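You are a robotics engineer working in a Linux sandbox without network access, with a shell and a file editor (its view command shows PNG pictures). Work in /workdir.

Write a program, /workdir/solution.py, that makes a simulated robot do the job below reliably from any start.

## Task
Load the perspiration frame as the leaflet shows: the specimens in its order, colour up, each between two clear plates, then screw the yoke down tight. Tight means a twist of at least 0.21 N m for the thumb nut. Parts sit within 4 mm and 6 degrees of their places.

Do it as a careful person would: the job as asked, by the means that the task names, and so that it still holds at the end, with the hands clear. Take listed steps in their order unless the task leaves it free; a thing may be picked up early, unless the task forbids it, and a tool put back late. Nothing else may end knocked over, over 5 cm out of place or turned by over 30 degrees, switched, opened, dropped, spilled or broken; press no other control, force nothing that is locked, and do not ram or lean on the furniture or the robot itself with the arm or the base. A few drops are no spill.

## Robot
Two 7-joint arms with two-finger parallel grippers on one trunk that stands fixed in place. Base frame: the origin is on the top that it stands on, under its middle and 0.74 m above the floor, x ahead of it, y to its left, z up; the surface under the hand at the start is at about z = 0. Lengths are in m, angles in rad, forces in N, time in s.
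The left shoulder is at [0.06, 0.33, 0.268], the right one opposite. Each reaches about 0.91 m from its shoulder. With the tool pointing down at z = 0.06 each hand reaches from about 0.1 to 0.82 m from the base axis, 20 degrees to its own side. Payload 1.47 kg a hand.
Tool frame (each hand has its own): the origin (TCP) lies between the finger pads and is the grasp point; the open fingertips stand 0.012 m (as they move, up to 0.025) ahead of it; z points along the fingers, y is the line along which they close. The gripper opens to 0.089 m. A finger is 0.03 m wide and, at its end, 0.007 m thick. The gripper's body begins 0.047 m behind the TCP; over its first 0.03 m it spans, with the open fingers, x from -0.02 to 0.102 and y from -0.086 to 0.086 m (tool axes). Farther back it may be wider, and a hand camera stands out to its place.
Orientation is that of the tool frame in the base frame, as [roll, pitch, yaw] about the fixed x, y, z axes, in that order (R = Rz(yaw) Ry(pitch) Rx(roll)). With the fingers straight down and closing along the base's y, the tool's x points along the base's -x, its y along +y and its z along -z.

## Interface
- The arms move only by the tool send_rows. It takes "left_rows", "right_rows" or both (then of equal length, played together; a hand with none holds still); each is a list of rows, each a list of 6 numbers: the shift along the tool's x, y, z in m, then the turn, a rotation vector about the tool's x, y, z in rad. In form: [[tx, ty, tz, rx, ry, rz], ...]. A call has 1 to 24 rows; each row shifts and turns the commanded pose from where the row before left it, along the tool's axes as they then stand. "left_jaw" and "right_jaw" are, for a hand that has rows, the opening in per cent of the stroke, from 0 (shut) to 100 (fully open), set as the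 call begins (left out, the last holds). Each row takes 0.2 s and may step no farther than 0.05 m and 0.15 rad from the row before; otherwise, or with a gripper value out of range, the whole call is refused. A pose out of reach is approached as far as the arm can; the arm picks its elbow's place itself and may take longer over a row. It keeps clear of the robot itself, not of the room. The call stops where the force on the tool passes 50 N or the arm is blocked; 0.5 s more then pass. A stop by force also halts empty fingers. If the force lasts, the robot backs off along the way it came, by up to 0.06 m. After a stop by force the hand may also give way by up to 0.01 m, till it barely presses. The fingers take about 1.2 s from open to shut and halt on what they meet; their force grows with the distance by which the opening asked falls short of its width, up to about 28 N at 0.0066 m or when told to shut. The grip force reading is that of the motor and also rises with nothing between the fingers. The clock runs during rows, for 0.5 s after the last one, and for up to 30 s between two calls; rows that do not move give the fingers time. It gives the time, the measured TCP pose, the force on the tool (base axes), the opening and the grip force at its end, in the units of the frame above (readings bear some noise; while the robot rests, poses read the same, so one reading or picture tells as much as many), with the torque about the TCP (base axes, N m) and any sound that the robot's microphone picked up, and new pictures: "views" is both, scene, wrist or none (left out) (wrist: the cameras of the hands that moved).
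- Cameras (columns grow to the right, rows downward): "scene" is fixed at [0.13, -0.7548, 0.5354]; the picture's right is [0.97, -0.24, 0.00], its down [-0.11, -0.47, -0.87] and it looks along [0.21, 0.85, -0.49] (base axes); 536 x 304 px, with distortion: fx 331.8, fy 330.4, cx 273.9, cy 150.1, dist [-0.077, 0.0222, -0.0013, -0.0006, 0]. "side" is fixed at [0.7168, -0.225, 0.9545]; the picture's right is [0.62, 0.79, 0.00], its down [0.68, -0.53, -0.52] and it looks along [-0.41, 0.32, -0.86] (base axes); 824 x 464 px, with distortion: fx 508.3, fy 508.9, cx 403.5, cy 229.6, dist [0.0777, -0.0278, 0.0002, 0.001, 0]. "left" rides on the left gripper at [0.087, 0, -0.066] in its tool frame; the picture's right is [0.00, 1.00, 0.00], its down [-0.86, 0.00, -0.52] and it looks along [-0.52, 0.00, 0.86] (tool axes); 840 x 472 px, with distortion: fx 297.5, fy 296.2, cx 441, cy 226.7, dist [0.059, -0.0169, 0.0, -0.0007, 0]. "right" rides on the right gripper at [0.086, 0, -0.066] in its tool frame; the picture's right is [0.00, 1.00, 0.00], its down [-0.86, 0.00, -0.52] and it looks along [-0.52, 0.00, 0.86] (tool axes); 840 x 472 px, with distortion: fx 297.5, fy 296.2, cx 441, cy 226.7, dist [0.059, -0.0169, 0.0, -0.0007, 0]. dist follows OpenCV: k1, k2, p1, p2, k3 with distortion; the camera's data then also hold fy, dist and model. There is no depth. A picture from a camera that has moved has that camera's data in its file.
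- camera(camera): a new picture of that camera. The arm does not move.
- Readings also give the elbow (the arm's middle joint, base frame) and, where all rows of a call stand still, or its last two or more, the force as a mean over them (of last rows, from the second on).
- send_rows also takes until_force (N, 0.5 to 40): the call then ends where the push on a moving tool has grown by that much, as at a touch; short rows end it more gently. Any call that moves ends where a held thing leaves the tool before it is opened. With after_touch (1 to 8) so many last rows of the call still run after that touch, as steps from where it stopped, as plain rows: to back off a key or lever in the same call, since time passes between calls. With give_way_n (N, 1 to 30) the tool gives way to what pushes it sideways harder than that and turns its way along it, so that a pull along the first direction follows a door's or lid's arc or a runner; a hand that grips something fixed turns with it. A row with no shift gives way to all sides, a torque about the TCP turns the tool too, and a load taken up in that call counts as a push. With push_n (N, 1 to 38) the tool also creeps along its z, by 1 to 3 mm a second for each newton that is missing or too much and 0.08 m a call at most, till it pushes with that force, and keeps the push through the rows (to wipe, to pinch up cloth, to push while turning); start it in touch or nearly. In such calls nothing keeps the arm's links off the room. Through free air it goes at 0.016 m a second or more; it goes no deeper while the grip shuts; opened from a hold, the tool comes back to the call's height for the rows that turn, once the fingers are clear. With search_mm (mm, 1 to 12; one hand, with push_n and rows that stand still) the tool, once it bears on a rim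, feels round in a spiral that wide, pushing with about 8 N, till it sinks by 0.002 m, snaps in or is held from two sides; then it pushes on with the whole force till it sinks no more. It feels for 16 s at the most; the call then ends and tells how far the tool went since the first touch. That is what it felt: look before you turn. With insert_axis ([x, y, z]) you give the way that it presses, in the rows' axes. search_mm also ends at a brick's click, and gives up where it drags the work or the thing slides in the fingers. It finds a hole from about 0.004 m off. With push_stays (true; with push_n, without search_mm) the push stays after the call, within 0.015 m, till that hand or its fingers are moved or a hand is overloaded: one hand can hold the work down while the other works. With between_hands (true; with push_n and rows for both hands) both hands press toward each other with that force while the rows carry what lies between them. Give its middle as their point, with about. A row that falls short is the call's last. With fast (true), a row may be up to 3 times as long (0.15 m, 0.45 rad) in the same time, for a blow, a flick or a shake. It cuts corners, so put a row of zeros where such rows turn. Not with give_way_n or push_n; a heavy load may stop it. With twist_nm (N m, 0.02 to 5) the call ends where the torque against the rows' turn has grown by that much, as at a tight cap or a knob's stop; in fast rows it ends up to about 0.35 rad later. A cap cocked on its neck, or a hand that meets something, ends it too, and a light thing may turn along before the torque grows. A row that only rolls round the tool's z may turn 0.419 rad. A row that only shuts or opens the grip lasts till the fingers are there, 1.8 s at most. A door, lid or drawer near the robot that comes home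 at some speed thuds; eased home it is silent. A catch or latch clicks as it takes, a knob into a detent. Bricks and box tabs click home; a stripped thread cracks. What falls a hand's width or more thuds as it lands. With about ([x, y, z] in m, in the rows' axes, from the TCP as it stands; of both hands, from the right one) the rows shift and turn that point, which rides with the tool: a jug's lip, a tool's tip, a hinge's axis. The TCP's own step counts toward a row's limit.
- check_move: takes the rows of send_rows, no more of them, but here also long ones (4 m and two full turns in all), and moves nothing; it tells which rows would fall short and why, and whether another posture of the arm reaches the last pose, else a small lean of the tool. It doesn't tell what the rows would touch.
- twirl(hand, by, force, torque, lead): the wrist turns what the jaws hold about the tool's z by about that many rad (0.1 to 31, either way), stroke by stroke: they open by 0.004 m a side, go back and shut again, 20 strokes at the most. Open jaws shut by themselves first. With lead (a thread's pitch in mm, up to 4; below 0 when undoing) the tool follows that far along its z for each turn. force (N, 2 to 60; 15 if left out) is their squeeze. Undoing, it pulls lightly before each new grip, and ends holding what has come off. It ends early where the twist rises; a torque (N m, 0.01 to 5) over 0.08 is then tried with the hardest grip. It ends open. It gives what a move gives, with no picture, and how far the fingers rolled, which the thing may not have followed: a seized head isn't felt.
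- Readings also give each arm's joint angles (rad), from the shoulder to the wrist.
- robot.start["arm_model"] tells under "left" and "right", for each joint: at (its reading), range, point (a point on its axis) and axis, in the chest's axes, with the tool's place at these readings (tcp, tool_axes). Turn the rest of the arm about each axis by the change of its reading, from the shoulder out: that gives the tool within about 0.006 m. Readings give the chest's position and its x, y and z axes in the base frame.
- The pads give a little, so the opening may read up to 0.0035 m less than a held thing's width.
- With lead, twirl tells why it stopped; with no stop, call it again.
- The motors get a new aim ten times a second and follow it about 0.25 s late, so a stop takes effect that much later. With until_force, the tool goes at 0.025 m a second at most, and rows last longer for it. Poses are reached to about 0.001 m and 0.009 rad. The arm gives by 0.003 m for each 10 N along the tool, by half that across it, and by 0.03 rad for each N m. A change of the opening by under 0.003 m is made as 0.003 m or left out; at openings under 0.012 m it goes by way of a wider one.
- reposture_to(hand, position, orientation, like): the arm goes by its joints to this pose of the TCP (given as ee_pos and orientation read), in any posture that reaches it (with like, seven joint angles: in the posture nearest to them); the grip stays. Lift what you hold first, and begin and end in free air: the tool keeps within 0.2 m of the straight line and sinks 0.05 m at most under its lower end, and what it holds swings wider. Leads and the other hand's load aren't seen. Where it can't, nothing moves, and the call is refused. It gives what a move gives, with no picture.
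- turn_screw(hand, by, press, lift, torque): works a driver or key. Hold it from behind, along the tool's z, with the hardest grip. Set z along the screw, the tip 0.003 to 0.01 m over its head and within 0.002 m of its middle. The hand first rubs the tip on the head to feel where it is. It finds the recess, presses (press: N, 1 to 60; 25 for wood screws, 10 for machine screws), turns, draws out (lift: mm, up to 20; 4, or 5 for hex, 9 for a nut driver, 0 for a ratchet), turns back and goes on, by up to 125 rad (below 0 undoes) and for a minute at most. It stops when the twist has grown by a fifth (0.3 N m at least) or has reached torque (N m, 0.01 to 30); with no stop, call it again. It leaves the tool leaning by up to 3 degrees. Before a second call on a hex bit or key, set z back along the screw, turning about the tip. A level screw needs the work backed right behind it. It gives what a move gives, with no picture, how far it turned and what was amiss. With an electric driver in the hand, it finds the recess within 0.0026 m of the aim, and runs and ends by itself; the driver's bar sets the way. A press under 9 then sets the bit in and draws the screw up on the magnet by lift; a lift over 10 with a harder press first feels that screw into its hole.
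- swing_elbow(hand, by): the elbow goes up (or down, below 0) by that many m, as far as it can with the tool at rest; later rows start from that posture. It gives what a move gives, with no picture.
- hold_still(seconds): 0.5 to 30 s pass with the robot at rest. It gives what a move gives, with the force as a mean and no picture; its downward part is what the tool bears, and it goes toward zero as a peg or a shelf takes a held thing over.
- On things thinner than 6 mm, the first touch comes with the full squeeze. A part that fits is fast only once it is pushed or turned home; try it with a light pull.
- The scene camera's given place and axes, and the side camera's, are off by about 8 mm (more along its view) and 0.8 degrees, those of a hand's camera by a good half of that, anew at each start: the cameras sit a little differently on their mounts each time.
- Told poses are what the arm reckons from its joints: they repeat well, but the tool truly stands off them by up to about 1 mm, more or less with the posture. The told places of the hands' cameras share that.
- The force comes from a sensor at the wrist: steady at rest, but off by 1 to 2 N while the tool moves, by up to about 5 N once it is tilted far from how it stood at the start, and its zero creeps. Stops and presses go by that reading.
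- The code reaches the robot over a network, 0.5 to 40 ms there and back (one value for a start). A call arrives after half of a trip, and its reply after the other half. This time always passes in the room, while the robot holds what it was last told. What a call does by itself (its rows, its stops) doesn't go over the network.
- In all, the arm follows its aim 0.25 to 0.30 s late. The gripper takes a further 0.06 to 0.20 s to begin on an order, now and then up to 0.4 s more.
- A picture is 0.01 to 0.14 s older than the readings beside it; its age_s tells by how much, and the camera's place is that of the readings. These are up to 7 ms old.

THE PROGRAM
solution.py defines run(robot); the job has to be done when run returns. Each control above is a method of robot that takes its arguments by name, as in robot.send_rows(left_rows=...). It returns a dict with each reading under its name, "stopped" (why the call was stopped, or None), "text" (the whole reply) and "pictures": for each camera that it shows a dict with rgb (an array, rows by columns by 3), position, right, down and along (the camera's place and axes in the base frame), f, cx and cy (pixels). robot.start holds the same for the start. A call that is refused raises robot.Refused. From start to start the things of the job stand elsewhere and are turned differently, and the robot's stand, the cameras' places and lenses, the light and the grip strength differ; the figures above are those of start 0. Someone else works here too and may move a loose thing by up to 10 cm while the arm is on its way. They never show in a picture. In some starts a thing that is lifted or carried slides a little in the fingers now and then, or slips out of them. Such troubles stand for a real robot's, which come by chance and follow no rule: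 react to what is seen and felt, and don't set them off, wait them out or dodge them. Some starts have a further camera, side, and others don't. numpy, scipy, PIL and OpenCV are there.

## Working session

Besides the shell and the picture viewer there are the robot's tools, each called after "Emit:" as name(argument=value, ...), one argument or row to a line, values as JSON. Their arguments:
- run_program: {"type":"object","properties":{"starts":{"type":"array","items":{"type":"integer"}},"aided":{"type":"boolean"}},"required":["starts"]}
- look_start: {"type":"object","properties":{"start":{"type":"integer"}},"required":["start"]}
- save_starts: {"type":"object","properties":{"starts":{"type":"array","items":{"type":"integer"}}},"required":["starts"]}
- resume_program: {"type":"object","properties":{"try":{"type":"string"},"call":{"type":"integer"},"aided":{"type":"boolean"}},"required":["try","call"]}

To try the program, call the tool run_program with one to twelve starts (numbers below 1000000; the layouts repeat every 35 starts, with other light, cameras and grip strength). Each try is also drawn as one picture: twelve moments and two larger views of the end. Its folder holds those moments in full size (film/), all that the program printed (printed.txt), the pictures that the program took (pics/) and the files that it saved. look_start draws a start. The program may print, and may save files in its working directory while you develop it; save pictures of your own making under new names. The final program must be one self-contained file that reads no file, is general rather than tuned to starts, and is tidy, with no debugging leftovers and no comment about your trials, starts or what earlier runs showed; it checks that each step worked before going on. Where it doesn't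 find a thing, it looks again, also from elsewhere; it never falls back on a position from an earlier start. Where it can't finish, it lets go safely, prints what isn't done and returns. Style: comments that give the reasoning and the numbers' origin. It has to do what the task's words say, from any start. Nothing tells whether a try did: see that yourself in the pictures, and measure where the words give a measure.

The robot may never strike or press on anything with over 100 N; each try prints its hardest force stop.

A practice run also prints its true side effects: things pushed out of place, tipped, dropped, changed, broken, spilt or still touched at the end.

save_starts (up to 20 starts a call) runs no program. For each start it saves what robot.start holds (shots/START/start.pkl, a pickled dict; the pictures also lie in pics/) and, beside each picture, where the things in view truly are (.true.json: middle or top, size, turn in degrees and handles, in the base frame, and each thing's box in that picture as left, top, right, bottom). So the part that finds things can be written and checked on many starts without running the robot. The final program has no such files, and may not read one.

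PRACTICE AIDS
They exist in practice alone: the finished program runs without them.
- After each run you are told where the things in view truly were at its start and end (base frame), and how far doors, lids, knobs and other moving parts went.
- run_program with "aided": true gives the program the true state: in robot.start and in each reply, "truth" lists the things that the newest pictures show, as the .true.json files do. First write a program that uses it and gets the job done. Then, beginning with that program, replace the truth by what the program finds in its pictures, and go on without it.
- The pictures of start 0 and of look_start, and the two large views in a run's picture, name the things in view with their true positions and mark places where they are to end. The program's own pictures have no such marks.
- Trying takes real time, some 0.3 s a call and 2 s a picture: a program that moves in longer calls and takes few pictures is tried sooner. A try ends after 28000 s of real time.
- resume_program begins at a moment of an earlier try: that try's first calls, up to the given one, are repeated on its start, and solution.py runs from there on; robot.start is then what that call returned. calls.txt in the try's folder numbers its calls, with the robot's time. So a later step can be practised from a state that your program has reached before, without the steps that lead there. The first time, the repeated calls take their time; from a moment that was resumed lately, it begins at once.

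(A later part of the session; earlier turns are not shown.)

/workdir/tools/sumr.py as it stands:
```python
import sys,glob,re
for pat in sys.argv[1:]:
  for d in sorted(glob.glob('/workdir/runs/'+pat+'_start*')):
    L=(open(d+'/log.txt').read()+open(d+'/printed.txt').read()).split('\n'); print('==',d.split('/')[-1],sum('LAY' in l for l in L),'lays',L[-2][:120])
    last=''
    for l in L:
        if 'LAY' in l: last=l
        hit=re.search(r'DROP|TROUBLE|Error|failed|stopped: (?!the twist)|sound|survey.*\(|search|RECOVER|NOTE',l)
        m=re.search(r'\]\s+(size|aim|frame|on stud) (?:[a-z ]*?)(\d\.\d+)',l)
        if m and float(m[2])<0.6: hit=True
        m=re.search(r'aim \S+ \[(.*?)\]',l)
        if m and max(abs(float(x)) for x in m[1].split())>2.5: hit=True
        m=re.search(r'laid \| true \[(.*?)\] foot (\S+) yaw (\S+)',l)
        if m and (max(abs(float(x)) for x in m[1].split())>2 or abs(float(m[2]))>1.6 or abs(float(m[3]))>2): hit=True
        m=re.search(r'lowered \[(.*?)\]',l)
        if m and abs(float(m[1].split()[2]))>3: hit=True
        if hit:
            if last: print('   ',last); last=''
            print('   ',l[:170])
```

```bash
cd /workdir && cat dev/p2b_find.py dev/p2c_fit.py
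```

```text
def has_hue(colours, angle, strength, spread=12):
    tone = hue(colours) * np.exp(-1j * np.radians(angle))
    return (np.abs(np.angle(tone)) < np.radians(spread)) & (np.abs(tone) > strength)


def salience(colours):
    """Every part is brighter than the grey top, or more colourful, or both."""
    return colours.mean(-1) + 1.5 * np.abs(hue(colours))


# ----------------------------------------------------------------------------------------------
# Finding the parts
# ----------------------------------------------------------------------------------------------
@dataclass(eq=False)
class Part:
    kind: Kind
    pose: np.ndarray
    score: float = 0.0
    fallen: bool = False        # then it may lie at any height, and tilted

    @property
    def place(self):
        return self.pose[:3, 3]

    def covers(self, point, margin=0.0):
        x, y, _ = np.abs(apply(inverse(self.pose), point))
        return x < self.kind.length / 2 + margin and y < self.kind.width / 2 + margin


CELL = 0.0025      # of a plan view: about two pixels, seen from the height of the survey


def outline_scores(field, free, sizes):
    """For each size of rectangle and each cell of a plan view: how much of the outline shows
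    as an edge that rises inward, at the best of the turns tried, and that turn."""
    side = len(field)
    middle = ((side - 1) / 2, (side - 1) / 2)
    field = cv2.GaussianBlur(field, (0, 0), 0.7)
    free = cv2.erode(free.astype(np.float32), np.ones((3, 3)))
    best = {size: (np.zeros_like(field), np.zeros_like(field)) for size in sizes}
    for degrees in np.arange(0, 90, 3.75):
        spin = cv2.getRotationMatrix2D(middle, degrees, 1)
        turned, counts = (cv2.warpAffine(a, spin, (side, side)) for a in (field, free))
        slopes = [cv2.Sobel(turned, -1, 1 - axis, axis, scale=0.25) * (counts > 0.99)
                  for axis in (0, 1)]
        # The top's mottling has slopes of up to 0.03; a plate's edge on a sheen has 0.12.
        edges = {(axis, sign): cv2.dilate(
            np.clip((sign * slopes[axis] - 0.7 * np.abs(slopes[1 - axis]) - 0.03) / 0.08, 0, 1),
            np.ones((1, 3) if axis == 0 else (3, 1))) for axis in (0, 1) for sign in (1, -1)}
        for size, upright in itertools.product(sizes, (0, 1)):
            cells = np.divide(size[::-1] if upright else size, CELL)
            sides = []
            for (axis, sign), edge in edges.items():
                run = int(cells[1 - axis] / 2 - 1) * 2 + 1
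                share = cv2.blur(edge, (1, run) if axis == 0 else (run, 1))
                sides.append(np.roll(share, sign * round(cells[axis] / 2), 1 - axis))
            score = (np.minimum.reduce(sides) + sum(sides) / 4) / 2
            score = cv2.warpAffine(score, spin, (side, side),
                                   flags=cv2.WARP_INVERSE_MAP | cv2.INTER_LINEAR)
            better = score > best[size][0]
            best[size][0][better] = score[better]
            best[size][1][better] = np.radians(degrees + 90 * upright)
    return best


def peaks(score, least):
    """Row and column of a map's local maxima, the highest first."""
    smooth = cv2.GaussianBlur(score, (0, 0), 1.0)
    rows, columns = np.nonzero((smooth == cv2.dilate(smooth, np.ones((9, 9)))) & (score > least))
    return sorted(zip(rows, columns), key=lambda cell: -score[cell])


def at_level(view, point, z):
    """The point at height z that is seen in the same direction."""
    eye = view.camera[:3, 3]
    return eye + (point - eye) * (z - eye[2]) / (point[2] - eye[2])


def looks_like(view, kind, pose):
    """Whether the colours on a part's face are those of its kind."""
    xs, ys = np.linspace(-0.42, 0.42, 21) * kind.length, np.linspace(-0.35, 0.35, 9) * kind.width
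    colours, free = view.patch(pose, xs, ys, kind.thickness)
    if free.mean() < 0.7:
        return False
    level = colours.mean(-1)
    grey = (np.abs(hue(colours)) < 0.1)[free].mean()
    if kind is FRAME:       # the ends stay bare when it is loaded
        return (np.abs(hue(colours[:, [0, -1]])) < 0.12).mean() > 0.7
    if kind in (PLATE, PRESSURE_PLATE):
        spots = [view.patch(pose, x + np.linspace(-0.004, 0.004, 3), np.linspace(-0.004, 0.004, 3),
                            BOSS_TOP - 0.004)[0] for x in (-BOSS_X, BOSS_X)]
        bosses = all(np.median(spot) < np.percentile(level[free], 75) - 0.3
                     and np.median(np.abs(hue(spot))) < 0.1 for spot in spots)
        if kind is PRESSURE_PLATE:
            return bosses and grey > 0.7
        # Where a lamp is mirrored in it, a clear plate is white.
        teal = has_hue(colours, kind.hue, 0.06, 20) & (np.abs(hue(colours)) < 0.35)
        return not bosses and teal[free].mean() > max(0.1, 0.8 - grey)
    return has_hue(colours, kind.hue, 0.25)[free].mean() > 0.6


def on_the_top(view, part):
    """Grey all round tells a part of this job from things on the floor or the next bench."""
    xs, ys = (np.linspace(-1, 1, 15) * (size / 2 + 0.02)
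              for size in (part.kind.length, part.kind.width))
    colours, free = view.patch(part.pose, xs, ys)
    free[1:-1, 1:-1] = False
    return (part.place[0] > 0.02 and free.any()
            and np.percentile(np.abs(hue(colours[free])), 35) < 0.08)


def find_nuts(view, colours, free, points):
    """Brass patches of a nut's size. Seen aslant its side shows too, which about doubles it."""
    brass = has_hue(colours, NUT.hue, 0.3, 14) & free
    brass = cv2.morphologyEx(brass.astype(np.uint8), cv2.MORPH_CLOSE, np.ones((5, 5)))
    for contour in cv2.findContours(brass, cv2.RETR_EXTERNAL, cv2.CHAIN_APPROX_NONE)[0]:
        (column, row), sides, _ = cv2.minAreaRect(contour)
        narrow, long = (np.sort(sides) + 1) * CELL
        whole = cv2.dilate(cv2.drawContours(brass * 0, [contour], 0, 1, -1), np.ones((3, 3))) > 0
        if 0.023 < narrow < 0.04 and long < 0.058 and free[whole].all():
            x, y, _ = at_level(view, points[round(row), round(column)], NUT.thickness * 0.6)
            yield Part(NUT, flat_pose(x, y, 0, 0), narrow / long)


def find_parts(view, kinds, middle, reach):
    """The parts of these kinds that a view shows within reach of a place, the surest first."""
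    steps = np.arange(-round(reach / CELL), round(reach / CELL) + 1) * CELL
    plane = flat_pose(middle[0], middle[1], FRAME.thickness, 0)
    colours, free = view.patch(plane, steps, steps)
    points = apply(plane, np.stack([*np.meshgrid(steps, steps), np.zeros(free.shape)], -1))
    found = list(find_nuts(view, colours, free, points)) if NUT in kinds else []
    boxes = [kind for kind in kinds if kind is not NUT]
    scores = outline_scores(salience(colours), free, {(k.length, k.width) for k in boxes})
    for kind in boxes:
        score, turn = scores[kind.length, kind.width]
        for cell in peaks(score, 0.55):
            x, y, _ = at_level(view, points[cell], kind.rest + kind.thickness)
            pose = flat_pose(x, y, kind.rest, turn[cell])
            if looks_like(view, kind, pose):
                found.append(Part(kind, pose, float(score[cell])))
    return distinct([part for part in found if on_the_top(view, part)])


def distinct(parts):
    """The parts, the surest first, less those that lie where a surer one does."""
    kept = []
    for part in sorted(parts, key=lambda p: -p.score):
        if not any(other.covers(part.place, 0.004) or part.covers(other.place) for other in kept):
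            kept.append(part)
    return kept


# ----------------------------------------------------------------------------------------------
# The leaflet
# ----------------------------------------------------------------------------------------------
def top_colour(views):
    """The colour of the bare top, which fills most of the room between the arms."""
    patches = [view.patch(np.eye(4), np.arange(0.1, 0.5, 0.005), np.arange(-0.35, 0.35, 0.005))
               for view in views]
    return np.median(np.vstack([colours[free] for colours, free in patches]), axis=0)


def find_leaflet(views):
    """Its foot edge is the one line on the top that is as long as the leaflet is wide, with
    paper behind it and bare top before it and past both ends. Only what lies on the top
    looks alike from all views, so their median is searched. Returns its pose, or None."""
    cell, middle = 0.005, (0.4, 0.0)
    steps = np.arange(-170, 171) * cell
    layers = []
    for view in views:
        colours, free = view.patch(flat_pose(*middle, 0, 0), steps, steps)
        light = colours.mean(-1) - top_colour([v for v in views if v.arm is view.arm]).mean()
        layers.append(np.ma.array(np.clip(light / 0.5, 0, 1), mask=~free))
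    paper = np.ma.median(np.ma.stack(layers), axis=0).filled(0.5).astype(np.float32)
    half, best = round(LEAFLET_WIDTH / 2 / cell), (0.3, None)
    for degrees in np.arange(-120, 121, 2):
        spin = cv2.getRotationMatrix2D((170, 170), degrees, 1)
        turned = cv2.warpAffine(paper, spin, paper.shape, borderValue=0.5)
        strip, spot = cv2.blur(turned, (3, 2 * half - 5)), cv2.blur(turned, (3, 5))
        inside, ends = np.roll(strip, -2, 1), []
        for sign in (1, -1):
            ends.append(np.roll(spot, (sign * (half - 4), -2), (0, 1))
                        - np.roll(spot, (sign * (half + 4), -2), (0, 1)))
        edge = inside - np.roll(strip, 2, 1)
        score = np.minimum.reduce([edge, *ends]) * 0.3 + edge * 0.5 + sum(ends) * 0.1
        row, column = np.unravel_index(score.argmax(), score.shape)
        if score[row, column] > best[0] and min(e[row, column] for e in ends) > 0.2:
            turn = flat_pose(*middle, 0, np.radians(degrees))
            best = score[row, column], turn @ make_pose((steps[column], steps[row], 0))
    return best[1]


def leaflet_face(leaflet):
    """The printed face: x to the reader's right, y up the page."""
    upright = make_pose(matrix=[[0, 0, -1], [-1, 0, 0], [0, 1, 0]])
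    return leaflet @ nudge((0, 0, 0, 0, LEAFLET_LEAN, 0)) @ upright


def hide_leaflet(view, leaflet):
    """Its drawings of parts are not to be taken for parts."""
    x, y = np.meshgrid(np.linspace(-0.5, 0.5, 13) * LEAFLET_WIDTH, np.linspace(0.01, 0.31, 9))
    grid = apply(leaflet_face(leaflet), np.stack([x, y, 0 * x], -1))
    for row, column in np.ndindex(8, 12):
        corners = grid[row:row + 2, column:column + 2].reshape(4, 3)
        if apply(inverse(view.camera), corners)[:, 2].min() > 0.02:
            view.hide(corners)


def read_order(views, leaflet):
    """The specimens in the leaflet's order, or None if the views leave doubt. Its steps stand
    in rows of five cells of 81 x 88 mm. Steps 3, 5, 7 and 9 each show a new specimen in full
    colour over the faded stack."""
    strength = np.zeros((4, len(SPECIMENS)))
    for number, step in enumerate((3, 5, 7, 9)):
        row, column = divmod(step - 1, 5)
        xs = 0.081 * (column - 2) + np.arange(-0.032, 0.032, 0.001)
        ys = 0.235 - 0.088 * row + np.arange(-0.022, 0.022, 0.001)
        patches = [view.patch(leaflet_face(leaflet), xs, ys) for view in views]
        whole = [colours for colours, free in patches if free.mean() > 0.97]
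        if not whole:
            return None
        for colours in whole:
            paper = colours[colours.mean(-1) > np.percentile(colours.mean(-1), 75)].mean(0)
            for k, kind in enumerate(SPECIMENS):
                strength[number, k] += has_hue(colours - paper, kind.hue, 0.32, 22).mean() / len(whole)
    log('  read', strength.round(3).tolist())  #DBG
    fit = lambda order: strength[range(4), order].min()
    best, second = sorted(itertools.permutations(range(4)), key=fit, reverse=True)[:2]
    if fit(best) < 0.02 or fit(best) < 3 * fit(second):
        return None
    return [SPECIMENS[k] for k in best]


# ----------------------------------------------------------------------------------------------
# Measuring a part to a fraction of a millimetre
# ----------------------------------------------------------------------------------------------
def circle(x, z, radius, count):
    angles = np.arange(count) * 2 * np.pi / count
    ring = np.c_[np.cos(angles), np.sin(angles), 0 * angles]
    return (x, 0, z) + radius * ring, ring


def wireframe(kind, eye):
    """Points on the edges of a part that show from eye (given in the part's axes), and the
    level direction square to the edge at each. The chamfer shows as part of a side. A side
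    that faces the eye ends at its foot, which the eye can't make out on a clear plate."""
    if kind is NUT:
        foot, outward = circle(0, NUT_HUB, kind.width / 2, 40)
        top = circle(0, kind.thickness - 0.0002, kind.width / 2 - kind.chamfer, 40)[0]
        facing = ((eye - foot) * outward).sum(1, keepdims=True) > 0
        pieces = [(np.where(facing, foot, top), outward),
                  circle(0, kind.thickness, NUT_BORE / 2, 32)]
        return tuple(np.vstack(a) for a in zip(*pieces))
    pieces = []
    for axis, sign in itertools.product((0, 1), (1, -1)):
        out, run = np.roll((kind.length / 2, kind.width / 2), -axis)
        outward, along = sign * np.eye(3)[axis], np.eye(3)[1 - axis]
        line = out * outward + np.linspace(-1, 1, 24)[:, None] * (run - 0.002) * along
        top = line + (0, 0, kind.thickness) - kind.chamfer * outward
        foot = line + (0, 0, kind.chamfer)
        sight = eye - out * outward
        spread = sight @ outward / (sight @ sight) * kind.thickness    # the side's width in rad
        if spread <= 0 or kind is PLATE:
            edges = [top]
        else:       # under four pixels apart, the two edges blur into one
            edges = [top, foot] if spread > 0.013 else [(top + foot) / 2]
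        pieces += [(edge, np.tile(outward, (len(edge), 1))) for edge in edges]
    if kind is YOKE:
        pieces += [circle(x, kind.thickness, YOKE_BORE / 2, 16) for x in (STUD_X, -STUD_X)]
    return tuple(np.vstack(a) for a in zip(*pieces))


class Edges:
    """How sharply the colour changes across a part's outline, for each point of the outline
    and each offset from it in half pixels."""

    def __init__(self, view, kind, pose, spans):
        eye = apply(inverse(pose), view.camera[:3, 3])
        points, outward = wireframe(kind, eye)
        pixels = view.project(apply(pose, points))
        along = view.project(apply(pose, points + 1e-4 * np.cross(outward, (0, 0, 1)))) - pixels
        along /= np.linalg.norm(along, axis=1, keepdims=True) + 1e-9
        across = along[:, ::-1] * (1, -1)        # outward, for a part seen from above
        # Pixels across the edge for each m or rad that the part moves by.
        rates = np.stack([((view.project(apply(pose @ nudge(step), points)) - pixels) * across)
                          .sum(1) / 1e-4 for step in 1e-4 * np.eye(6)], 1)
        self.reach = int(2 * min(70, (np.abs(rates) @ spans).max()) + 24)
        offsets = np.arange(-self.reach - 2, self.reach + 3) / 2
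        lines = pixels[:, None] + offsets[:, None] * across[:, None]
        reads = [view.read(lines + k * along[:, None]) for k in (-1.5, 0, 1.5)]
        colours = np.mean([np.exp(c) for c, _ in reads], axis=0)
        free = reads[1][1][:, 4:] & reads[1][1][:, :-4]
        fall = colours[:, :-4] - colours[:, 4:]
        self.slope = np.linalg.norm(fall, axis=-1) * free
        if kind in SPECIMENS:       # only where its colour ends: steel may glint right beside it
            self.slope = (hue(fall) * np.exp(-1j * np.radians(kind.hue))).real.clip(0) * free
        elif kind is PLATE:         # a side that shows is darker than the face
            self.slope *= (fall.sum(-1) > 0) | (((eye - points) * outward).sum(1) < 0)[:, None]
        # Grain makes steps of up to 4 % of the brightness; a plate's edge makes 10 to 30 %.
        step = np.maximum(self.slope / np.linalg.norm(colours[:, 2:-2], axis=-1) - 0.04, 0)
        ridge = self.slope >= cv2.dilate(self.slope, np.ones((1, 5)))
        self.ridges = (ridge * step / (step + 0.06)).astype(np.float32)
        if kind in SPECIMENS:       # its stitches make edges too, but with webbing beyond them
            webbing = has_hue(np.log(colours[:, 2:-2]), kind.hue, 0.2, 20).astype(np.float32)
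            self.ridges *= np.roll(cv2.blur(webbing, (13, 1)), -12, 1) < 0.4
        self.shown = free[:, self.reach]
        self.points, self.outward, self.pixels = points, outward, pixels
        self.across, self.rates = across, rates

    def best_change(self, spans, blur):
        """The change of pose, from a grid, that brings the most points onto edges. Returns
        the grid's steps as well."""
        steps = blur / np.percentile(np.abs(self.rates), 90, axis=0).clip(1)
        axes = [np.arange(-n, n + 1) * step for step, n in zip(steps, np.rint(spans / steps))]
        changes = np.stack(np.meshgrid(*axes), -1).reshape(-1, 6).astype(np.float32)
        spread = np.max([np.roll(self.ridges, k, 1) * (1 - (k / (2 * blur + 1)) ** 2)
                         for k in range(-2 * blur, 2 * blur + 1)], axis=0)
        spread[:, [0, -1]] = 0
        score = np.zeros(len(changes))
        for profile, rate in zip(spread, self.rates):
            score += profile.take(np.rint(2 * changes @ rate).astype(int) + self.reach, mode="clip")
        score -= 2 * ((changes / np.maximum(spans, steps)) ** 2).sum(1)     # ties go to the nearer
        return changes[score.argmax()], steps

    def offsets(self, within=2.5):
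        """The offset in pixels of the clearest edge close to each point, and its weight."""
        near = np.arange(-int(2 * within), int(2 * within) + 1)
        weighed = self.ridges[:, self.reach + near] * (1 - (near / (2 * within + 1)) ** 2)
        rows, at = np.arange(len(weighed)), self.reach + near[weighed.argmax(1)]
        before, top, after = (self.slope[rows, at + k] for k in (-1, 0, 1))
        between_cells = 0.5 * (before - after) / np.minimum(before - 2 * top + after, -1e-6)
        return (at - self.reach + between_cells.clip(-1, 1)) / 2, weighed.max(1) * self.shown


def measure(view, kind, pose, spans, play=None):
    """Fit a part's outline to a view. The pose may be off by spans (shifts and turns in the
    part's axes), which a grid is searched for, and by the smaller play, which least squares
    takes up. Returns the pose and the share of the outline that bears it out."""
    spans = np.array(spans, float)
    play = spans if play is None else np.maximum(spans, play)
    for blur in (3, 1):
        change, steps = Edges(view, kind, pose, spans).best_change(spans, blur)
        pose, spans = pose @ nudge(change), np.minimum(spans, 1.5 * steps)
    moved = np.zeros(6)
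    for tolerance in (4.0, 2.5, 1.5, 1.0, 0.8):
        edges = Edges(view, kind, pose, np.zeros(6))
        offsets, weights = edges.offsets(tolerance + 1.5)
        weights = weights / (1 + (offsets / tolerance) ** 2) ** 2
        rates = edges.rates * play
        normal = rates.T * weights @ rates + np.eye(6)
        change = np.linalg.solve(normal, rates.T @ (weights * offsets) - moved)
        pose, moved = pose @ nudge(change * play), moved + change
    # Both the length and the width have to be borne out, by ten points each at the least.
    hits = (np.abs(offsets) < 1.2) & (weights > 0.12)
    groups = [edges.shown & (np.abs(edges.outward[:, axis]) > 0.7) for axis in (0, 1)]
    return pose, min(hits[group].sum() / max(10, group.sum()) for group in groups)


def fit_mount(arm, views, poses):
    """The camera's place on the tool with which the frame's outline, as fitted in each view
    by itself, comes out at one level place in all of them. Returns the two places, and what
    is left of the misfit in pixels."""
    marks = []
    for view, pose in zip(views, poses):
        edges = Edges(view, FRAME, pose, np.zeros(6))
        offsets, weights = edges.offsets()
        good = (weights > 0.3) & (np.abs(offsets) < 1.2)
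        seen = edges.pixels + offsets[:, None] * edges.across
        # A fit may have the frame either way round.
        turn = flat_pose(0, 0, 0, np.pi * np.rint((heading(pose) - heading(poses[0])) / np.pi))
        marks.append((view, apply(turn, edges.points[good]), seen[good], edges.across[good]))

    def misfit(unknown):
        frame, mount = flat_pose(*unknown[6:8], 0, unknown[8]), arm.mount @ nudge(unknown[:6])
        errors = [((view.project(apply(frame, points), view.tool @ mount) - seen) * across).sum(1)
                  for view, points, seen, across in marks]
        # The mount is off by some 4 mm and 0.4 degrees. The two dozen points of a side share
        # the arm's own error of half a pixel, so against that each is worth only 2.5 pixels.
        return np.concatenate(errors + [2.5 * unknown[:6] / np.repeat((0.004, 0.007), 3)])

    guess = np.r_[np.zeros(6), poses[0][:2, 3], heading(poses[0])]
    result = least_squares(misfit, guess, x_scale=0.001)
    return (arm.mount @ nudge(result.x[:6]), flat_pose(*result.x[6:8], 0, result.x[8]),
            np.percentile(np.abs(result.fun), 80))
```

Emit:
run_program(
  starts=[1,2,3,5,6,7],
  aided=true,
)

```text
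start 1: the program ran to its end; ended at 913 s after 554 calls; force stops 0; side effects: none; picture: runs/024_start1/film.png
truly, at the start (base frame, m): frame base middle [0.188, -0.008, 0.045], turned 87.0 degrees; acrylic plate middle [0.213, 0.177, 0.015], turned -3.0 degrees; webbing specimen middle [0.296, -0.299, 0.013], turned -22.0 degrees; acrylic plate middle [0.217, 0.267, 0.015], turned -3.0 degrees; webbing specimen middle [0.35, -0.163, 0.013], turned -22.0 degrees; acrylic plate middle [0.221, 0.357, 0.015], turned -3.0 degrees; webbing specimen middle [0.269, -0.366, 0.013], turned -22.0 degrees; acrylic plate middle [0.464, 0.308, 0.015], turned -7.0 degrees; webbing specimen middle [0.323, -0.231, 0.013], turned -22.0 degrees; acrylic plate middle [0.475, 0.397, 0.015], turned -7.0 degrees; pressure plate middle [0.453, 0.219, 0.023], turned -7.0 degrees; yoke bar middle [0.327, 0.045, 0.004], turned 37.0 degrees; thumb nut middle [0.472, -0.193, 0.008], turned 40.0 degrees; thumb nut middle [0.446, -0.045, 0.008], turned -6.0 degrees; plate rest middle [0.464, 0.308, 0.006], turned -97.0 degrees; leaflet middle [0.643, -0.036, 0.133], turned -89.0 degrees
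truly, at the end (base frame, m): frame base middle [0.188, -0.008, 0.045], turned 87.0 degrees; acrylic plate middle [0.188, -0.008, 0.031], turned 86.0 degrees; webbing specimen middle [0.19, -0.006, 0.02], turned 87.0 degrees; acrylic plate middle [0.188, -0.007, 0.038], turned 87.0 degrees; webbing specimen middle [0.188, -0.01, 0.027], turned -94.0 degrees; acrylic plate middle [0.188, -0.007, 0.046], turned -93.0 degrees; webbing specimen middle [0.189, -0.006, 0.035], turned -94.0 degrees; acrylic plate middle [0.189, -0.008, 0.024], turned -93.0 degrees; webbing specimen middle [0.189, -0.006, 0.042], turned 87.0 degrees; acrylic plate middle [0.189, -0.007, 0.016], turned -93.0 degrees; pressure plate middle [0.188, -0.008, 0.059], turned -93.0 degrees; yoke bar middle [0.188, -0.008, 0.074], turned 87.0 degrees; thumb nut middle [0.472, -0.193, 0.008], turned 40.0 degrees; thumb nut middle [0.192, 0.055, 0.091], turned 145.0 degrees; plate rest middle [0.464, 0.308, 0.006], turned -97.0 degrees
TROUBLE the frame is not to be seen
real 621

start 2: the program ran to its end; ended at 1326 s after 602 calls; force stops 0; side effects: none; picture: runs/024_start2/film.png
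truly, at the start (base frame, m): frame base middle [0.18, 0.108, 0.045], turned 54.0 degrees; acrylic plate middle [0.204, 0.298, 0.015], turned 2.0 degrees; webbing specimen middle [0.247, -0.205, 0.013], turned -12.0 degrees; acrylic plate middle [0.201, 0.388, 0.015], turned 2.0 degrees; webbing specimen middle [0.277, -0.062, 0.013], turned -12.0 degrees; acrylic plate middle [0.199, 0.478, 0.015], turned 2.0 degrees; webbing specimen middle [0.232, -0.277, 0.013], turned -12.0 degrees; acrylic plate middle [0.461, 0.376, 0.015], turned -3.0 degrees; webbing specimen middle [0.262, -0.134, 0.013], turned -12.0 degrees; acrylic plate middle [0.466, 0.466, 0.015], turned -3.0 degrees; pressure plate middle [0.456, 0.286, 0.023], turned -3.0 degrees; yoke bar middle [0.438, -0.199, 0.004], turned 151.0 degrees; thumb nut middle [0.361, 0.175, 0.008], turned 137.0 degrees; thumb nut middle [0.452, 0.083, 0.008], turned -11.0 degrees; leaflet middle [0.653, 0.062, 0.133], turned -87.0 degrees; plate rest middle [0.461, 0.376, 0.006], turned -93.0 degrees
truly, at the end (base frame, m): frame base middle [0.18, 0.108, 0.045], turned 54.0 degrees; acrylic plate middle [0.181, 0.108, 0.039], turned -126.0 degrees; webbing specimen middle [0.181, 0.106, 0.02], turned 54.0 degrees; acrylic plate middle [0.181, 0.108, 0.046], turned -126.0 degrees; webbing specimen middle [0.181, 0.107, 0.028], turned 54.0 degrees; acrylic plate middle [0.181, 0.108, 0.031], turned 54.0 degrees; webbing specimen middle [0.181, 0.108, 0.035], turned -126.0 degrees; acrylic plate middle [0.18, 0.108, 0.024], turned -126.0 degrees; webbing specimen middle [0.18, 0.107, 0.042], turned 54.0 degrees; acrylic plate middle [0.18, 0.107, 0.016], turned 54.0 degrees; pressure plate middle [0.18, 0.108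, 0.06], turned -126.0 degrees; yoke bar middle [0.18, 0.107, 0.075], turned 54.0 degrees; thumb nut middle [0.143, 0.057, 0.086], turned -142.0 degrees; thumb nut middle [0.217, 0.159, 0.086], turned -110.0 degrees; plate rest middle [0.201, 0.388, 0.006], turned -88.0 degrees; plate rest middle [0.461, 0.376, 0.006], turned -93.0 degrees
DONE
real 902

start 3: the program ran to its end; ended at 398 s after 275 calls; force stops 0; side effects: pf blue is still touched; picture: runs/024_start3/film.png
truly, at the start (base frame, m): frame base middle [0.28, -0.232, 0.045], turned -180.0 degrees; acrylic plate middle [0.178, -0.001, 0.015], turned -5.0 degrees; webbing specimen middle [0.251, -0.529, 0.013], turned 15.0 degrees; acrylic plate middle [0.185, 0.089, 0.015], turned -5.0 degrees; webbing specimen middle [0.214, -0.388, 0.013], turned 15.0 degrees; acrylic plate middle [0.193, 0.178, 0.015], turned -5.0 degrees; webbing specimen middle [0.269, -0.6, 0.013], turned 15.0 degrees; acrylic plate middle [0.44, 0.122, 0.015], turned -9.0 degrees; webbing specimen middle [0.233, -0.458, 0.013], turned 15.0 degrees; acrylic plate middle [0.454, 0.211, 0.015], turned -9.0 degrees; pressure plate middle [0.426, 0.034, 0.023], turned -9.0 degrees; yoke bar middle [0.447, -0.242, 0.004], turned 100.0 degrees; thumb nut middle [0.403, -0.491, 0.008], turned -144.0 degrees; thumb nut middle [0.23, -0.089, 0.008], turned -85.0 degrees; plate rest middle [0.44, 0.122, 0.006], turned -99.0 degrees; leaflet middle [0.658, -0.188, 0.133], turned -89.0 degrees
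truly, at the end (base frame, m): frame base middle [0.28, -0.232, 0.045], turned -180.0 degrees; acrylic plate middle [0.282, -0.233, 0.024], turned 0.0 degrees; webbing specimen middle [0.282, -0.233, 0.02], turned 0.0 degrees; acrylic plate middle [0.282, -0.233, 0.017], turned -180.0 degrees; webbing specimen middle [0.281, -0.233, 0.117], turned -180.0 degrees; acrylic plate middle [0.193, 0.178, 0.015], turned -5.0 degrees; webbing specimen middle [0.269, -0.6, 0.013], turned 15.0 degrees; acrylic plate middle [0.44, 0.122, 0.015], turned -9.0 degrees; webbing specimen middle [0.233, -0.458, 0.013], turned 15.0 degrees; acrylic plate middle [0.454, 0.211, 0.015], turned -9.0 degrees; pressure plate middle [0.426, 0.034, 0.023], turned -9.0 degrees; yoke bar middle [0.447, -0.242, 0.004], turned 100.0 degrees; thumb nut middle [0.403, -0.491, 0.008], turned -144.0 degrees; thumb nut middle [0.23, -0.089, 0.008], turned -85.0 degrees; plate rest middle [0.242, -0.494, 0.006], turned -75.0 degrees; plate rest middle [0.185, 0.089, 0.006], turned -95.0 degrees
TROUBLE the blue specimen doesn't go into the frame
real 311

start 5: the program ran to its end; ended at 1498 s after 689 calls; force stops 0; side effects: none; picture: runs/024_start5/film.png
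truly, at the start (base frame, m): frame base middle [0.401, 0.127, 0.045], turned -179.0 degrees; acrylic plate middle [0.212, 0.216, 0.015], turned -3.0 degrees; webbing specimen middle [0.222, -0.245, 0.013], turned -24.0 degrees; acrylic plate middle [0.217, 0.306, 0.015], turned -3.0 degrees; webbing specimen middle [0.28, -0.111, 0.013], turned -24.0 degrees; acrylic plate middle [0.221, 0.396, 0.015], turned -3.0 degrees; webbing specimen middle [0.192, -0.312, 0.013], turned -24.0 degrees; acrylic plate middle [0.44, 0.376, 0.015], turned -7.0 degrees; webbing specimen middle [0.251, -0.178, 0.013], turned -24.0 degrees; acrylic plate middle [0.45, 0.465, 0.015], turned -7.0 degrees; pressure plate middle [0.429, 0.286, 0.023], turned -7.0 degrees; yoke bar middle [0.443, -0.06, 0.004], turned -10.0 degrees; thumb nut middle [0.113, 0.079, 0.008], turned -80.0 degrees; thumb nut middle [0.418, -0.198, 0.008], turned -78.0 degrees; leaflet middle [0.648, -0.045, 0.133], turned -93.0 degrees; plate rest middle [0.44, 0.376, 0.006], turned -97.0 degrees
truly, at the end (base frame, m): frame base middle [0.401, 0.127, 0.045], turned -179.0 degrees; acrylic plate middle [0.401, 0.127, 0.031], turned 1.0 degrees; webbing specimen middle [0.402, 0.127, 0.02], turned 1.0 degrees; acrylic plate middle [0.402, 0.127, 0.046], turned 1.0 degrees; webbing specimen middle [0.401, 0.127, 0.028], turned 1.0 degrees; acrylic plate middle [0.401, 0.127, 0.039], turned 1.0 degrees; webbing specimen middle [0.402, 0.126, 0.035], turned 1.0 degrees; acrylic plate middle [0.401, 0.127, 0.024], turned 1.0 degrees; webbing specimen middle [0.402, 0.127, 0.042], turned -179.0 degrees; acrylic plate middle [0.402, 0.126, 0.016], turned 1.0 degrees; pressure plate middle [0.4, 0.126,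 0.06], turned 1.0 degrees; yoke bar middle [0.401, 0.127, 0.075], turned 1.0 degrees; thumb nut middle [0.463, 0.128, 0.086], turned -135.0 degrees; thumb nut middle [0.338, 0.125, 0.087], turned -165.0 degrees; plate rest middle [0.44, 0.376, 0.006], turned -97.0 degrees; plate rest middle [0.217, 0.306, 0.006], turned -93.0 degrees
the clear plate has slipped out of the fingers
the thumb nut has slipped out of the fingers
the thumb nut has slipped out of the fingers
TROUBLE the frame is not to be seen
real 1026

start 6: the program ran to its end; ended at 690 s after 473 calls; force stops 0; side effects: none; picture: runs/024_start6/film.png
truly, at the start (base frame, m): frame base middle [0.277, 0.166, 0.045], turned -169.0 degrees; acrylic plate middle [0.242, 0.382, 0.015], turned 19.0 degrees; webbing specimen middle [0.202, -0.15, 0.013], turned -9.0 degrees; acrylic plate middle [0.213, 0.467, 0.015], turned 19.0 degrees; webbing specimen middle [0.225, -0.006, 0.013], turned -9.0 degrees; acrylic plate middle [0.184, 0.552, 0.015], turned 19.0 degrees; webbing specimen middle [0.191, -0.222, 0.013], turned -9.0 degrees; acrylic plate middle [0.411, 0.501, 0.015], turned 18.0 degrees; webbing specimen middle [0.214, -0.078, 0.013], turned -9.0 degrees; acrylic plate middle [0.382, 0.586, 0.015], turned 18.0 degrees; pressure plate middle [0.439, 0.415, 0.023], turned 18.0 degrees; yoke bar middle [0.351, -0.188, 0.004], turned 91.0 degrees; thumb nut middle [0.423, 0.138, 0.008], turned -49.0 degrees; thumb nut middle [0.324, 0.044, 0.008], turned -58.0 degrees; plate rest middle [0.411, 0.501, 0.006], turned -72.0 degrees; leaflet middle [0.585, 0.121, 0.133], turned -90.0 degrees
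truly, at the end (base frame, m): frame base middle [0.277, 0.166, 0.045], turned -169.0 degrees; acrylic plate middle [0.242, 0.382, 0.015], turned 19.0 degrees; webbing specimen middle [0.277, 0.167, 0.02], turned 11.0 degrees; acrylic plate middle [0.299, 0.256, 0.003], turned 12.0 degrees; webbing specimen middle [0.277, 0.166, 0.027], turned 11.0 degrees; acrylic plate middle [0.277, 0.165, 0.031], turned 11.0 degrees; webbing specimen middle [0.277, 0.166, 0.035], turned 11.0 degrees; acrylic plate middle [0.277, 0.166, 0.024], turned 11.0 degrees; webbing specimen middle [0.214, -0.078, 0.013], turned -9.0 degrees; acrylic plate middle [0.277, 0.166, 0.017], turned 11.0 degrees; pressure plate middle [0.439, 0.415, 0.023], turned 18.0 degrees; yoke bar middle [0.351, -0.188, 0.004], turned 91.0 degrees; thumb nut middle [0.423, 0.138, 0.008], turned -49.0 degrees; thumb nut middle [0.324, 0.044, 0.008], turned -58.0 degrees; plate rest middle [0.213, 0.467, 0.006], turned -71.0 degrees; leaflet middle [0.585, 0.121, 0.133], turned -90.0 degrees
the clear plate has slipped out of the fingers
the clear plate has slipped out of the fingers
TROUBLE a clear plate can't be found and picked up
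real 483

start 7: the program ran to its end; ended at 1222 s after 643 calls; force stops 0; side effects: pf nut0 is still touched; picture: runs/024_start7/film.png
truly, at the start (base frame, m): frame base middle [0.262, 0.098, 0.045], turned -99.0 degrees; acrylic plate middle [0.212, 0.258, 0.015], turned -5.0 degrees; webbing specimen middle [0.299, -0.257, 0.013], turned -4.0 degrees; acrylic plate middle [0.219, 0.348, 0.015], turned -5.0 degrees; webbing specimen middle [0.308, -0.111, 0.013], turned -4.0 degrees; acrylic plate middle [0.227, 0.437, 0.015], turned -5.0 degrees; webbing specimen middle [0.294, -0.33, 0.013], turned -4.0 degrees; acrylic plate middle [0.459, 0.378, 0.015], turned 1.0 degrees; webbing specimen middle [0.304, -0.184, 0.013], turned -4.0 degrees; acrylic plate middle [0.456, 0.468, 0.015], turned 1.0 degrees; pressure plate middle [0.461, 0.288, 0.023], turned 1.0 degrees; yoke bar middle [0.474, -0.273, 0.004], turned -140.0 degrees; thumb nut middle [0.189, -0.056, 0.008], turned -79.0 degrees; thumb nut middle [0.397, -0.123, 0.008], turned -43.0 degrees; plate rest middle [0.459, 0.378, 0.006], turned -89.0 degrees; plate rest middle [0.219, 0.348, 0.006], turned -95.0 degrees
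truly, at the end (base frame, m): frame base middle [0.262, 0.098, 0.045], turned -99.0 degrees; acrylic plate middle [0.262, 0.097, 0.039], turned 81.0 degrees; webbing specimen middle [0.264, 0.098, 0.02], turned 82.0 degrees; acrylic plate middle [0.262, 0.097, 0.046], turned 81.0 degrees; webbing specimen middle [0.263, 0.098, 0.028], turned 80.0 degrees; acrylic plate middle [0.263, 0.098, 0.031], turned 81.0 degrees; webbing specimen middle [0.263, 0.098, 0.035], turned 81.0 degrees; acrylic plate middle [0.263, 0.098, 0.024], turned -99.0 degrees; webbing specimen middle [0.263, 0.098, 0.043], turned 81.0 degrees; acrylic plate middle [0.263, 0.098, 0.017], turned -99.0 degrees; pressure plate middle [0.263, 0.097, 0.06], turned -99.0 degrees; yoke bar middle [0.262, 0.098, 0.077], turned -99.0 degrees; thumb nut middle [0.299, -0.599, 0.279], turned -36.0 degrees; thumb nut middle [0.272, 0.159, 0.086], turned 83.0 degrees; plate rest middle [0.219, 0.348, 0.006], turned -95.0 degrees; plate rest middle [0.459, 0.378, 0.006], turned -89.0 degrees
TROUBLE the frame can't be measured
real 850
```

```bash
cd /workdir && python3 tools/sumr.py 024
```

```text
== 024_start1 12 lays real 621
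    [24] LAY clear plate
    [52]   aim 0.55 [ 0.4 -0.5 -0.1  0.   0.  -0.1] 0.48 [ 0.6 -0.5  0.7 -0.1 -1.1 -0.2] | true [-0.8  0.7] foot -0.4 yaw 0.0 tilt 0
    [130] LAY clear plate
    [145]   aim 0.55 [-0.2 -0.5  0.   0.   0.1 -0.2] 0.52 [ 0.  -0.6  0.9  0.1 -1.1 -0.3] | true [-0.4  0.2] foot -0.0 yaw 0.5 tilt 0
    [176] LAY blue specimen
    [188]   aim 0.46 [ 0.6 -0.5 -0.5  0.  -0.  -0.2] 0.46 [ 0.8 -0.5 -1.   0.   0.  -0.3] | true [-0.9 -0.2] foot 0.0 yaw -0.1 tilt 0
    [399] LAY pressure plate
    [411]   aim 0.53 [-0.5 -0.7 -0.4  0.  -0.2 -0.3] 0.56 [ 1.8 -0.7 -1.   0.2  0.6 -0.3] | true [-0.7  0.7] foot 0.1 yaw 0.9 tilt 0
    [468] LAY thumb nut
    [495]   frame 0.52 [ 0.3  5.1 -0. ] | true [-0.4 -4. ] foot 0.0 yaw 0.9 tilt 0
    TROUBLE the frame is not to be seen
== 024_start2 13 lays real 902
    [337] LAY clear plate
    [374]   NOTE not seated -0.004199999999999995 [0. 0. 0. 0. 0. 0.]
== 024_start3 4 lays real 311
    [154] LAY blue specimen
    [190]   NOTE not seated -0.004199999999999995 [2.  0.8 0.  0.  0.  0.3]
    [219]   NOTE not seated -0.004199999999999995 [-0.2  2.7  0.   0.   0.   0.1]
    [247]   NOTE not seated -0.004199999999999995 [-0.   3.2  0.   0.   0.   0. ]
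    [273]   NOTE not seated -0.004199999999999995 [0.4 1.4 0.  0.  0.  0.1]
    TROUBLE the blue specimen doesn't go into the frame
== 024_start5 16 lays real 1026
    [362] LAY clear plate
      [382] send_rows stopped: stopped in row 10 (right hand): the held thing left the tool
    [382]   DROPPED clear plate [401.1 126.4 122.8 179.9   2.2  -0.1]
    [393]   RECOVER [{'name': 'acrylic plate', 'centre': [0.401, 0.127, 0.031], 'size': [0.115, 0.058, 0.005], 'yaw': 1.0, 'tilt': 0, 'foot_top_z': [0.029, 0.034]}, {'name': 
    [544] LAY thumb nut
      [558] send_rows stopped: stopped in row 15 (left hand): the held thing left the tool
    [558]   DROPPED thumb nut [ 397.3   -7.6  140.5 -137.4  116.1    0. ]
    [569]   RECOVER [{'name': 'thumb nut', 'centre': [0.404, -0.036, 0.008], 'size': [0.03, 0.03, 0.016], 'yaw': 12.0, 'tilt': 0, 'foot_top_z': [0.0, 0.016]}]
    [569] LAY thumb nut
      [579] send_rows stopped: stopped in row 13 (right hand): the held thing left the tool
    [579]   DROPPED thumb nut [ 404.9  -35.    86.6    0.7 -179.8   -0.3]
    [588]   RECOVER [{'name': 'thumb nut', 'centre': [0.405, -0.035, 0.008], 'size': [0.03, 0.03, 0.016], 'yaw': 16.0, 'tilt': 0, 'foot_top_z': [0.0, 0.016]}]
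    [588] LAY thumb nut
    [647]   frame 0.31 [ 0.2 -6.6  0.1] | true [-0.2  6.3] foot 0.0 yaw -0.3 tilt 0
    TROUBLE the frame is not to be seen
== 024_start6 9 lays real 483
    [281] LAY clear plate
      [299] send_rows stopped: stopped in row 5 (left hand): the held thing left the tool
    [299]   DROPPED clear plate [ 214.3  468.4  140.2 -177.7  -28.1   -0.4]
    [307]   RECOVER [{'name': 'acrylic plate', 'centre': [0.242, 0.382, 0.015], 'size': [0.115, 0.058, 0.005], 'yaw': 19.0, 'tilt': 0, 'foot_top_z': [0.012, 0.017]}, {'name':
    [307] LAY clear plate
      [318] send_rows stopped: stopped in row 12 (left hand): the held thing left the tool
    [318]   DROPPED clear plate [ 292.9  208.5  140.1 -179.   -18.1    0. ]
    [329]   RECOVER [{'name': 'acrylic plate', 'centre': [0.299, 0.256, 0.003], 'size': [0.115, 0.058, 0.005], 'yaw': 12.0, 'tilt': 0, 'foot_top_z': [0.0, 0.005]}, {'name': '
    [329] LAY clear plate
    [332]   size clear plate 0.48 [-5.1 -0.5 -3.5  0.   1.2  0.3] | true [5.  0.9] foot -3.7 yaw -0.2 tilt 0
    [339]   pick failed 0.05
    [347]   RECOVER [{'name': 'acrylic plate', 'centre': [0.299, 0.256, 0.003], 'size': [0.115, 0.058, 0.005], 'yaw': 12.0, 'tilt': 0, 'foot_top_z': [0.0, 0.005]}, {'name': '
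    [357]   pick failed 0.05
    [365]   RECOVER [{'name': 'acrylic plate', 'centre': [0.299, 0.256, 0.003], 'size': [0.115, 0.058, 0.005], 'yaw': 12.0, 'tilt': 0, 'foot_top_z': [0.0, 0.005]}, {'name': '
    [375]   pick failed 0.05
    [383]   RECOVER [{'name': 'acrylic plate', 'centre': [0.299, 0.256, 0.003], 'size': [0.115, 0.058, 0.005], 'yaw': 12.0, 'tilt': 0, 'foot_top_z': [0.0, 0.005]}, {'name': '
    [388]   size clear plate 0.48 [ 2.6  0.3 -3.1 -0.   0.2  0.2] | true [-2.8  0.2] foot -4.1 yaw -0.1 tilt 0
    [393]   pick failed 0.05
    [401]   RECOVER [{'name': 'acrylic plate', 'centre': [0.299, 0.256, 0.003], 'size': [0.115, 0.058, 0.005], 'yaw': 12.0, 'tilt': 0, 'foot_top_z': [0.0, 0.005]}, {'name': '
    [411]   pick failed 0.05
    [419]   RECOVER [{'name': 'acrylic plate', 'centre': [0.299, 0.256, 0.003], 'size': [0.115, 0.058, 0.005], 'yaw': 12.0, 'tilt': 0, 'foot_top_z': [0.0, 0.005]}, {'name': '
    [422]   size clear plate 0.52 [-3.7 -0.7 -2.8 -0.6  1.9  0.7] | true [3.6 1.1] foot -4.4 yaw -0.6 tilt 0
    [429]   pick failed 0.05
    [437]   RECOVER [{'name': 'acrylic plate', 'centre': [0.299, 0.256, 0.003], 'size': [0.115, 0.058, 0.005], 'yaw': 12.0, 'tilt': 0, 'foot_top_z': [0.0, 0.005]}, {'name': '
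    [440]   size clear plate 0.52 [-3.4 -0.6 -3.  -0.4  2.4  0.5] | true [3.4 1. ] foot -4.2 yaw -0.4 tilt 0
    [442]   size clear plate 0.58 [ 2.1 -0.2 -4.6  0.3  1.4 -0. ] | true [-2.2  0.6] foot -2.6 yaw 0.1 tilt 0
    [447]   pick failed 0.05
    [455]   RECOVER [{'name': 'acrylic plate', 'centre': [0.299, 0.256, 0.003], 'size': [0.115, 0.058, 0.005], 'yaw': 12.0, 'tilt': 0, 'foot_top_z': [0.0, 0.005]}, {'name': '
    [465]   pick failed 0.05
    [473]   RECOVER [{'name': 'acrylic plate', 'centre': [0.299, 0.256, 0.003], 'size': [0.115, 0.058, 0.005], 'yaw': 12.0, 'tilt': 0, 'foot_top_z': [0.0, 0.005]}, {'name': '
    TROUBLE a clear plate can't be found and picked up
== 024_start7 13 lays real 850
    [112] LAY clear plate
    [153]   NOTE not seated -0.0049999999999999906 [0. 0. 0. 0. 0. 0.]
    [414] LAY pressure plate
    [429]   aim 0.53 [-1.  -0.1 -0.1  0.1 -0.3 -0.1] 0.53 [-1.  -0.1 -0.2  0.2 -0.4 -0.1] | true [1.3 0.6] foot 0.1 yaw 0.7 tilt 1
    [524] LAY thumb nut
    [527]   size thumb nut 0.1 [-22.1  -4.3   3.1  -0.   -0.1  -0. ] | true [-174.8   66.5] foot -3.1 yaw -79.0 tilt 0
    [540]   frame 0.3 [ 0.8  0.8 -0.2] | true [-0.3  0. ] foot 0.0 yaw -0.3 tilt 0
    [557]   frame 0.3 [ 3.5 -1.6 -1.2] | true [-0.3  0. ] foot 0.0 yaw -0.3 tilt 0
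    [598]   frame 0.0 [0.  4.4 0.3] | true [382.8  51.4] foot 0.0 yaw -5.6 tilt 0
    [622]   frame 0.0 [-0.   4.8  0.4] | true [382.9  50.6] foot 0.0 yaw -5.7 tilt 0
    TROUBLE the frame can't be measured
```

```bash
cd /workdir && grep -n -A45 "LAY thumb nut" runs/024_start1/log.txt | cut -c1-200 | head -60; echo; sed -n '/\[154\] LAY/,/\[219\]/p' runs/024_start3/log.txt | cut -c1-200 | head -70
```

```text
131:[468] LAY thumb nut
132-[471]   size thumb nut 0.88 [ 5.  -4.1 -2.9 -0.1  0.3  0. ] | true [-0.8 -0.6] foot 2.9 yaw -6.0 tilt 0
133-[473]   size thumb nut 0.95 [-0.1 -0.3 -0.5 -0.2  0.3 -0. ] | true [-0.7 -0.3] foot 0.5 yaw -6.0 tilt 0
134-[475]   low [ 0.2 -0.2  0.4  0.1 -0.3 -0.1]
135-[480]   aim 0.98 [ 0.1 -0.5 -0.2  0.   0.  -0. ] 0.98 [ 0.2 -0.5 -0.4  0.1  0.2 -0. ] | true [-1.6  0.7] foot -0.1 yaw -50.6 tilt 1
136-[480]   frame 1.0 [-0.2  0.2  0. ] | true [-0.4  0.3] foot 0.0 yaw 0.6 tilt 0
137-[484]   nut give_way_n [ 0.21 -0.04 -4.03] | true [0.2 0.4] foot 0.0 yaw -47.2 tilt 0
138-[488]   frame 1.0 [-0.4 -0.8 -0.2] | true [-0.1  1.1] foot 0.0 yaw 0.8 tilt 0
139-[488]   on stud 0.98 h 6.1 [ 0.47 -0.31] | true [-1.   0.2] foot 1.3 yaw -75.0 tilt 0
140-[491]   twirl 0.05 False 14.992 6 [-0.82 -0.5   1.66  2.31 -2.48 -0.9  -1.54]
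141-[495]   frame 0.52 [ 0.3  5.1 -0. ] | true [-0.4 -4. ] foot 0.0 yaw 0.9 tilt 0
142-  [499] check:  7: joint 1 at its end (1 is at the shoulder); short by 0.025 m and 0.087 r
143-  [500] check:  7: joint 1 at its end (1 is at the shoulder); short by 0.025 m and 0.087 r
144-  [501] check:  7: joint 1 at its end (1 is at the shoulder); short by 0.029 m and 0.105 r
145-  [502] check:  7: joint 1 at its end (1 is at the shoulder); short by 0.025 m and 0.122 r
146-  [503] check:  7: joint 1 at its end (1 is at the shoulder); short by 0.025 m and 0.122 r
147-  [504] check:  7: joint 1 at its end (1 is at the shoulder); short by 0.025 m and 0.052 r
148-[517]   reposture left [ 0.59 -0.72  0.    2.65 -0.    1.22  0.  ]

[154] LAY blue specimen
[154]   reposture right [ 1.27 -0.66 -1.09  2.27  2.54 -1.28  0.22]
[160]   size blue specimen 1.0 [-6.6 -8.   1.6 -0.3 -0.1 -1. ] | true [-1.3  2.2] foot -1.6 yaw 1.0 tilt 0
[162]   size blue specimen 1.0 [ 0.1  0.8  1.6 -0.3 -0.2  0.1] | true [-1.4  1.4] foot -1.6 yaw 0.9 tilt 0
[164]   low [-0.3 -0.2  0.3  0.  -0.3  0.1]
[171]   aim 1.0 [ 0.1 -0.3  1.3 -0.  -0.1 -0.5] 1.0 [-0.1 -0.3  1.6 -0.1  0.1 -0.6] | true [1. 0.] foot -2.8 yaw 0.4 tilt 0
[171]   frame 0.64 [ 2.6  1.5 -0.1] | true [-2.9  0.1] foot 0.0 yaw 0.4 tilt 0
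[183]     z 29.4 [-0.6  0.1  4. ] [-0.06  0.06  0.  ] [0. 0. 0.]
[186]     z 28.2 [ 1.   -0.09  0.9 ] [-0.01  0.06  0.01] [-0.   0.8  0. ]
[187]     z 27.0 [ 1.2  -0.09  0.8 ] [-0.03  0.1   0.02] [0.5 0.8 0.1]
[188]     z 25.8 [1.   0.21 1.1 ] [-0.03  0.06  0.01] [1.  0.7 0.2]
[189]     z 24.6 [1.   0.01 1.5 ] [-0.01  0.06  0.01] [1.5 0.8 0.3]
[190]   NOTE not seated -0.004199999999999995 [2.  0.8 0.  0.  0.  0.3]
[195]   aim 1.0 [-0.1  0.   0.2 -0.   0.1 -0.1] 1.0 [-0.2  0.   0.4 -0.1  0.2 -0.1] | true [1.1 0.3] foot -2.3 yaw 0.3 tilt 0
[195]   frame 0.67 [-0.1 -0.2  0.1] | true [-2.9  0.3] foot 0.0 yaw 0.3 tilt 0
[207]     z 29.4 [0.49 1.3  6.1 ] [-0.07  0.04 -0.03] [0. 0. 0.]
[208]     z 31.8 [-0.59 -1.8   3.  ] [-0.07  0.04  0.02] [-0.   0.8  0. ]
[209]     z 31.8 [ 0.  -0.1  3.5] [-0.02  0.01  0.01] [-0.2  0.3  0.1]
[211]     z 29.4 [0.99 0.91 5.8 ] [-0.05 -0.    0.01] [-0.2  1.1  0.1]
[212]     z 31.8 [0.4 0.5 3.2] [-0.05 -0.02  0.02] [-0.2  1.9  0.1]
[219]   NOTE not seated -0.004199999999999995 [-0.2  2.7  0.   0.   0.   0.1]
```

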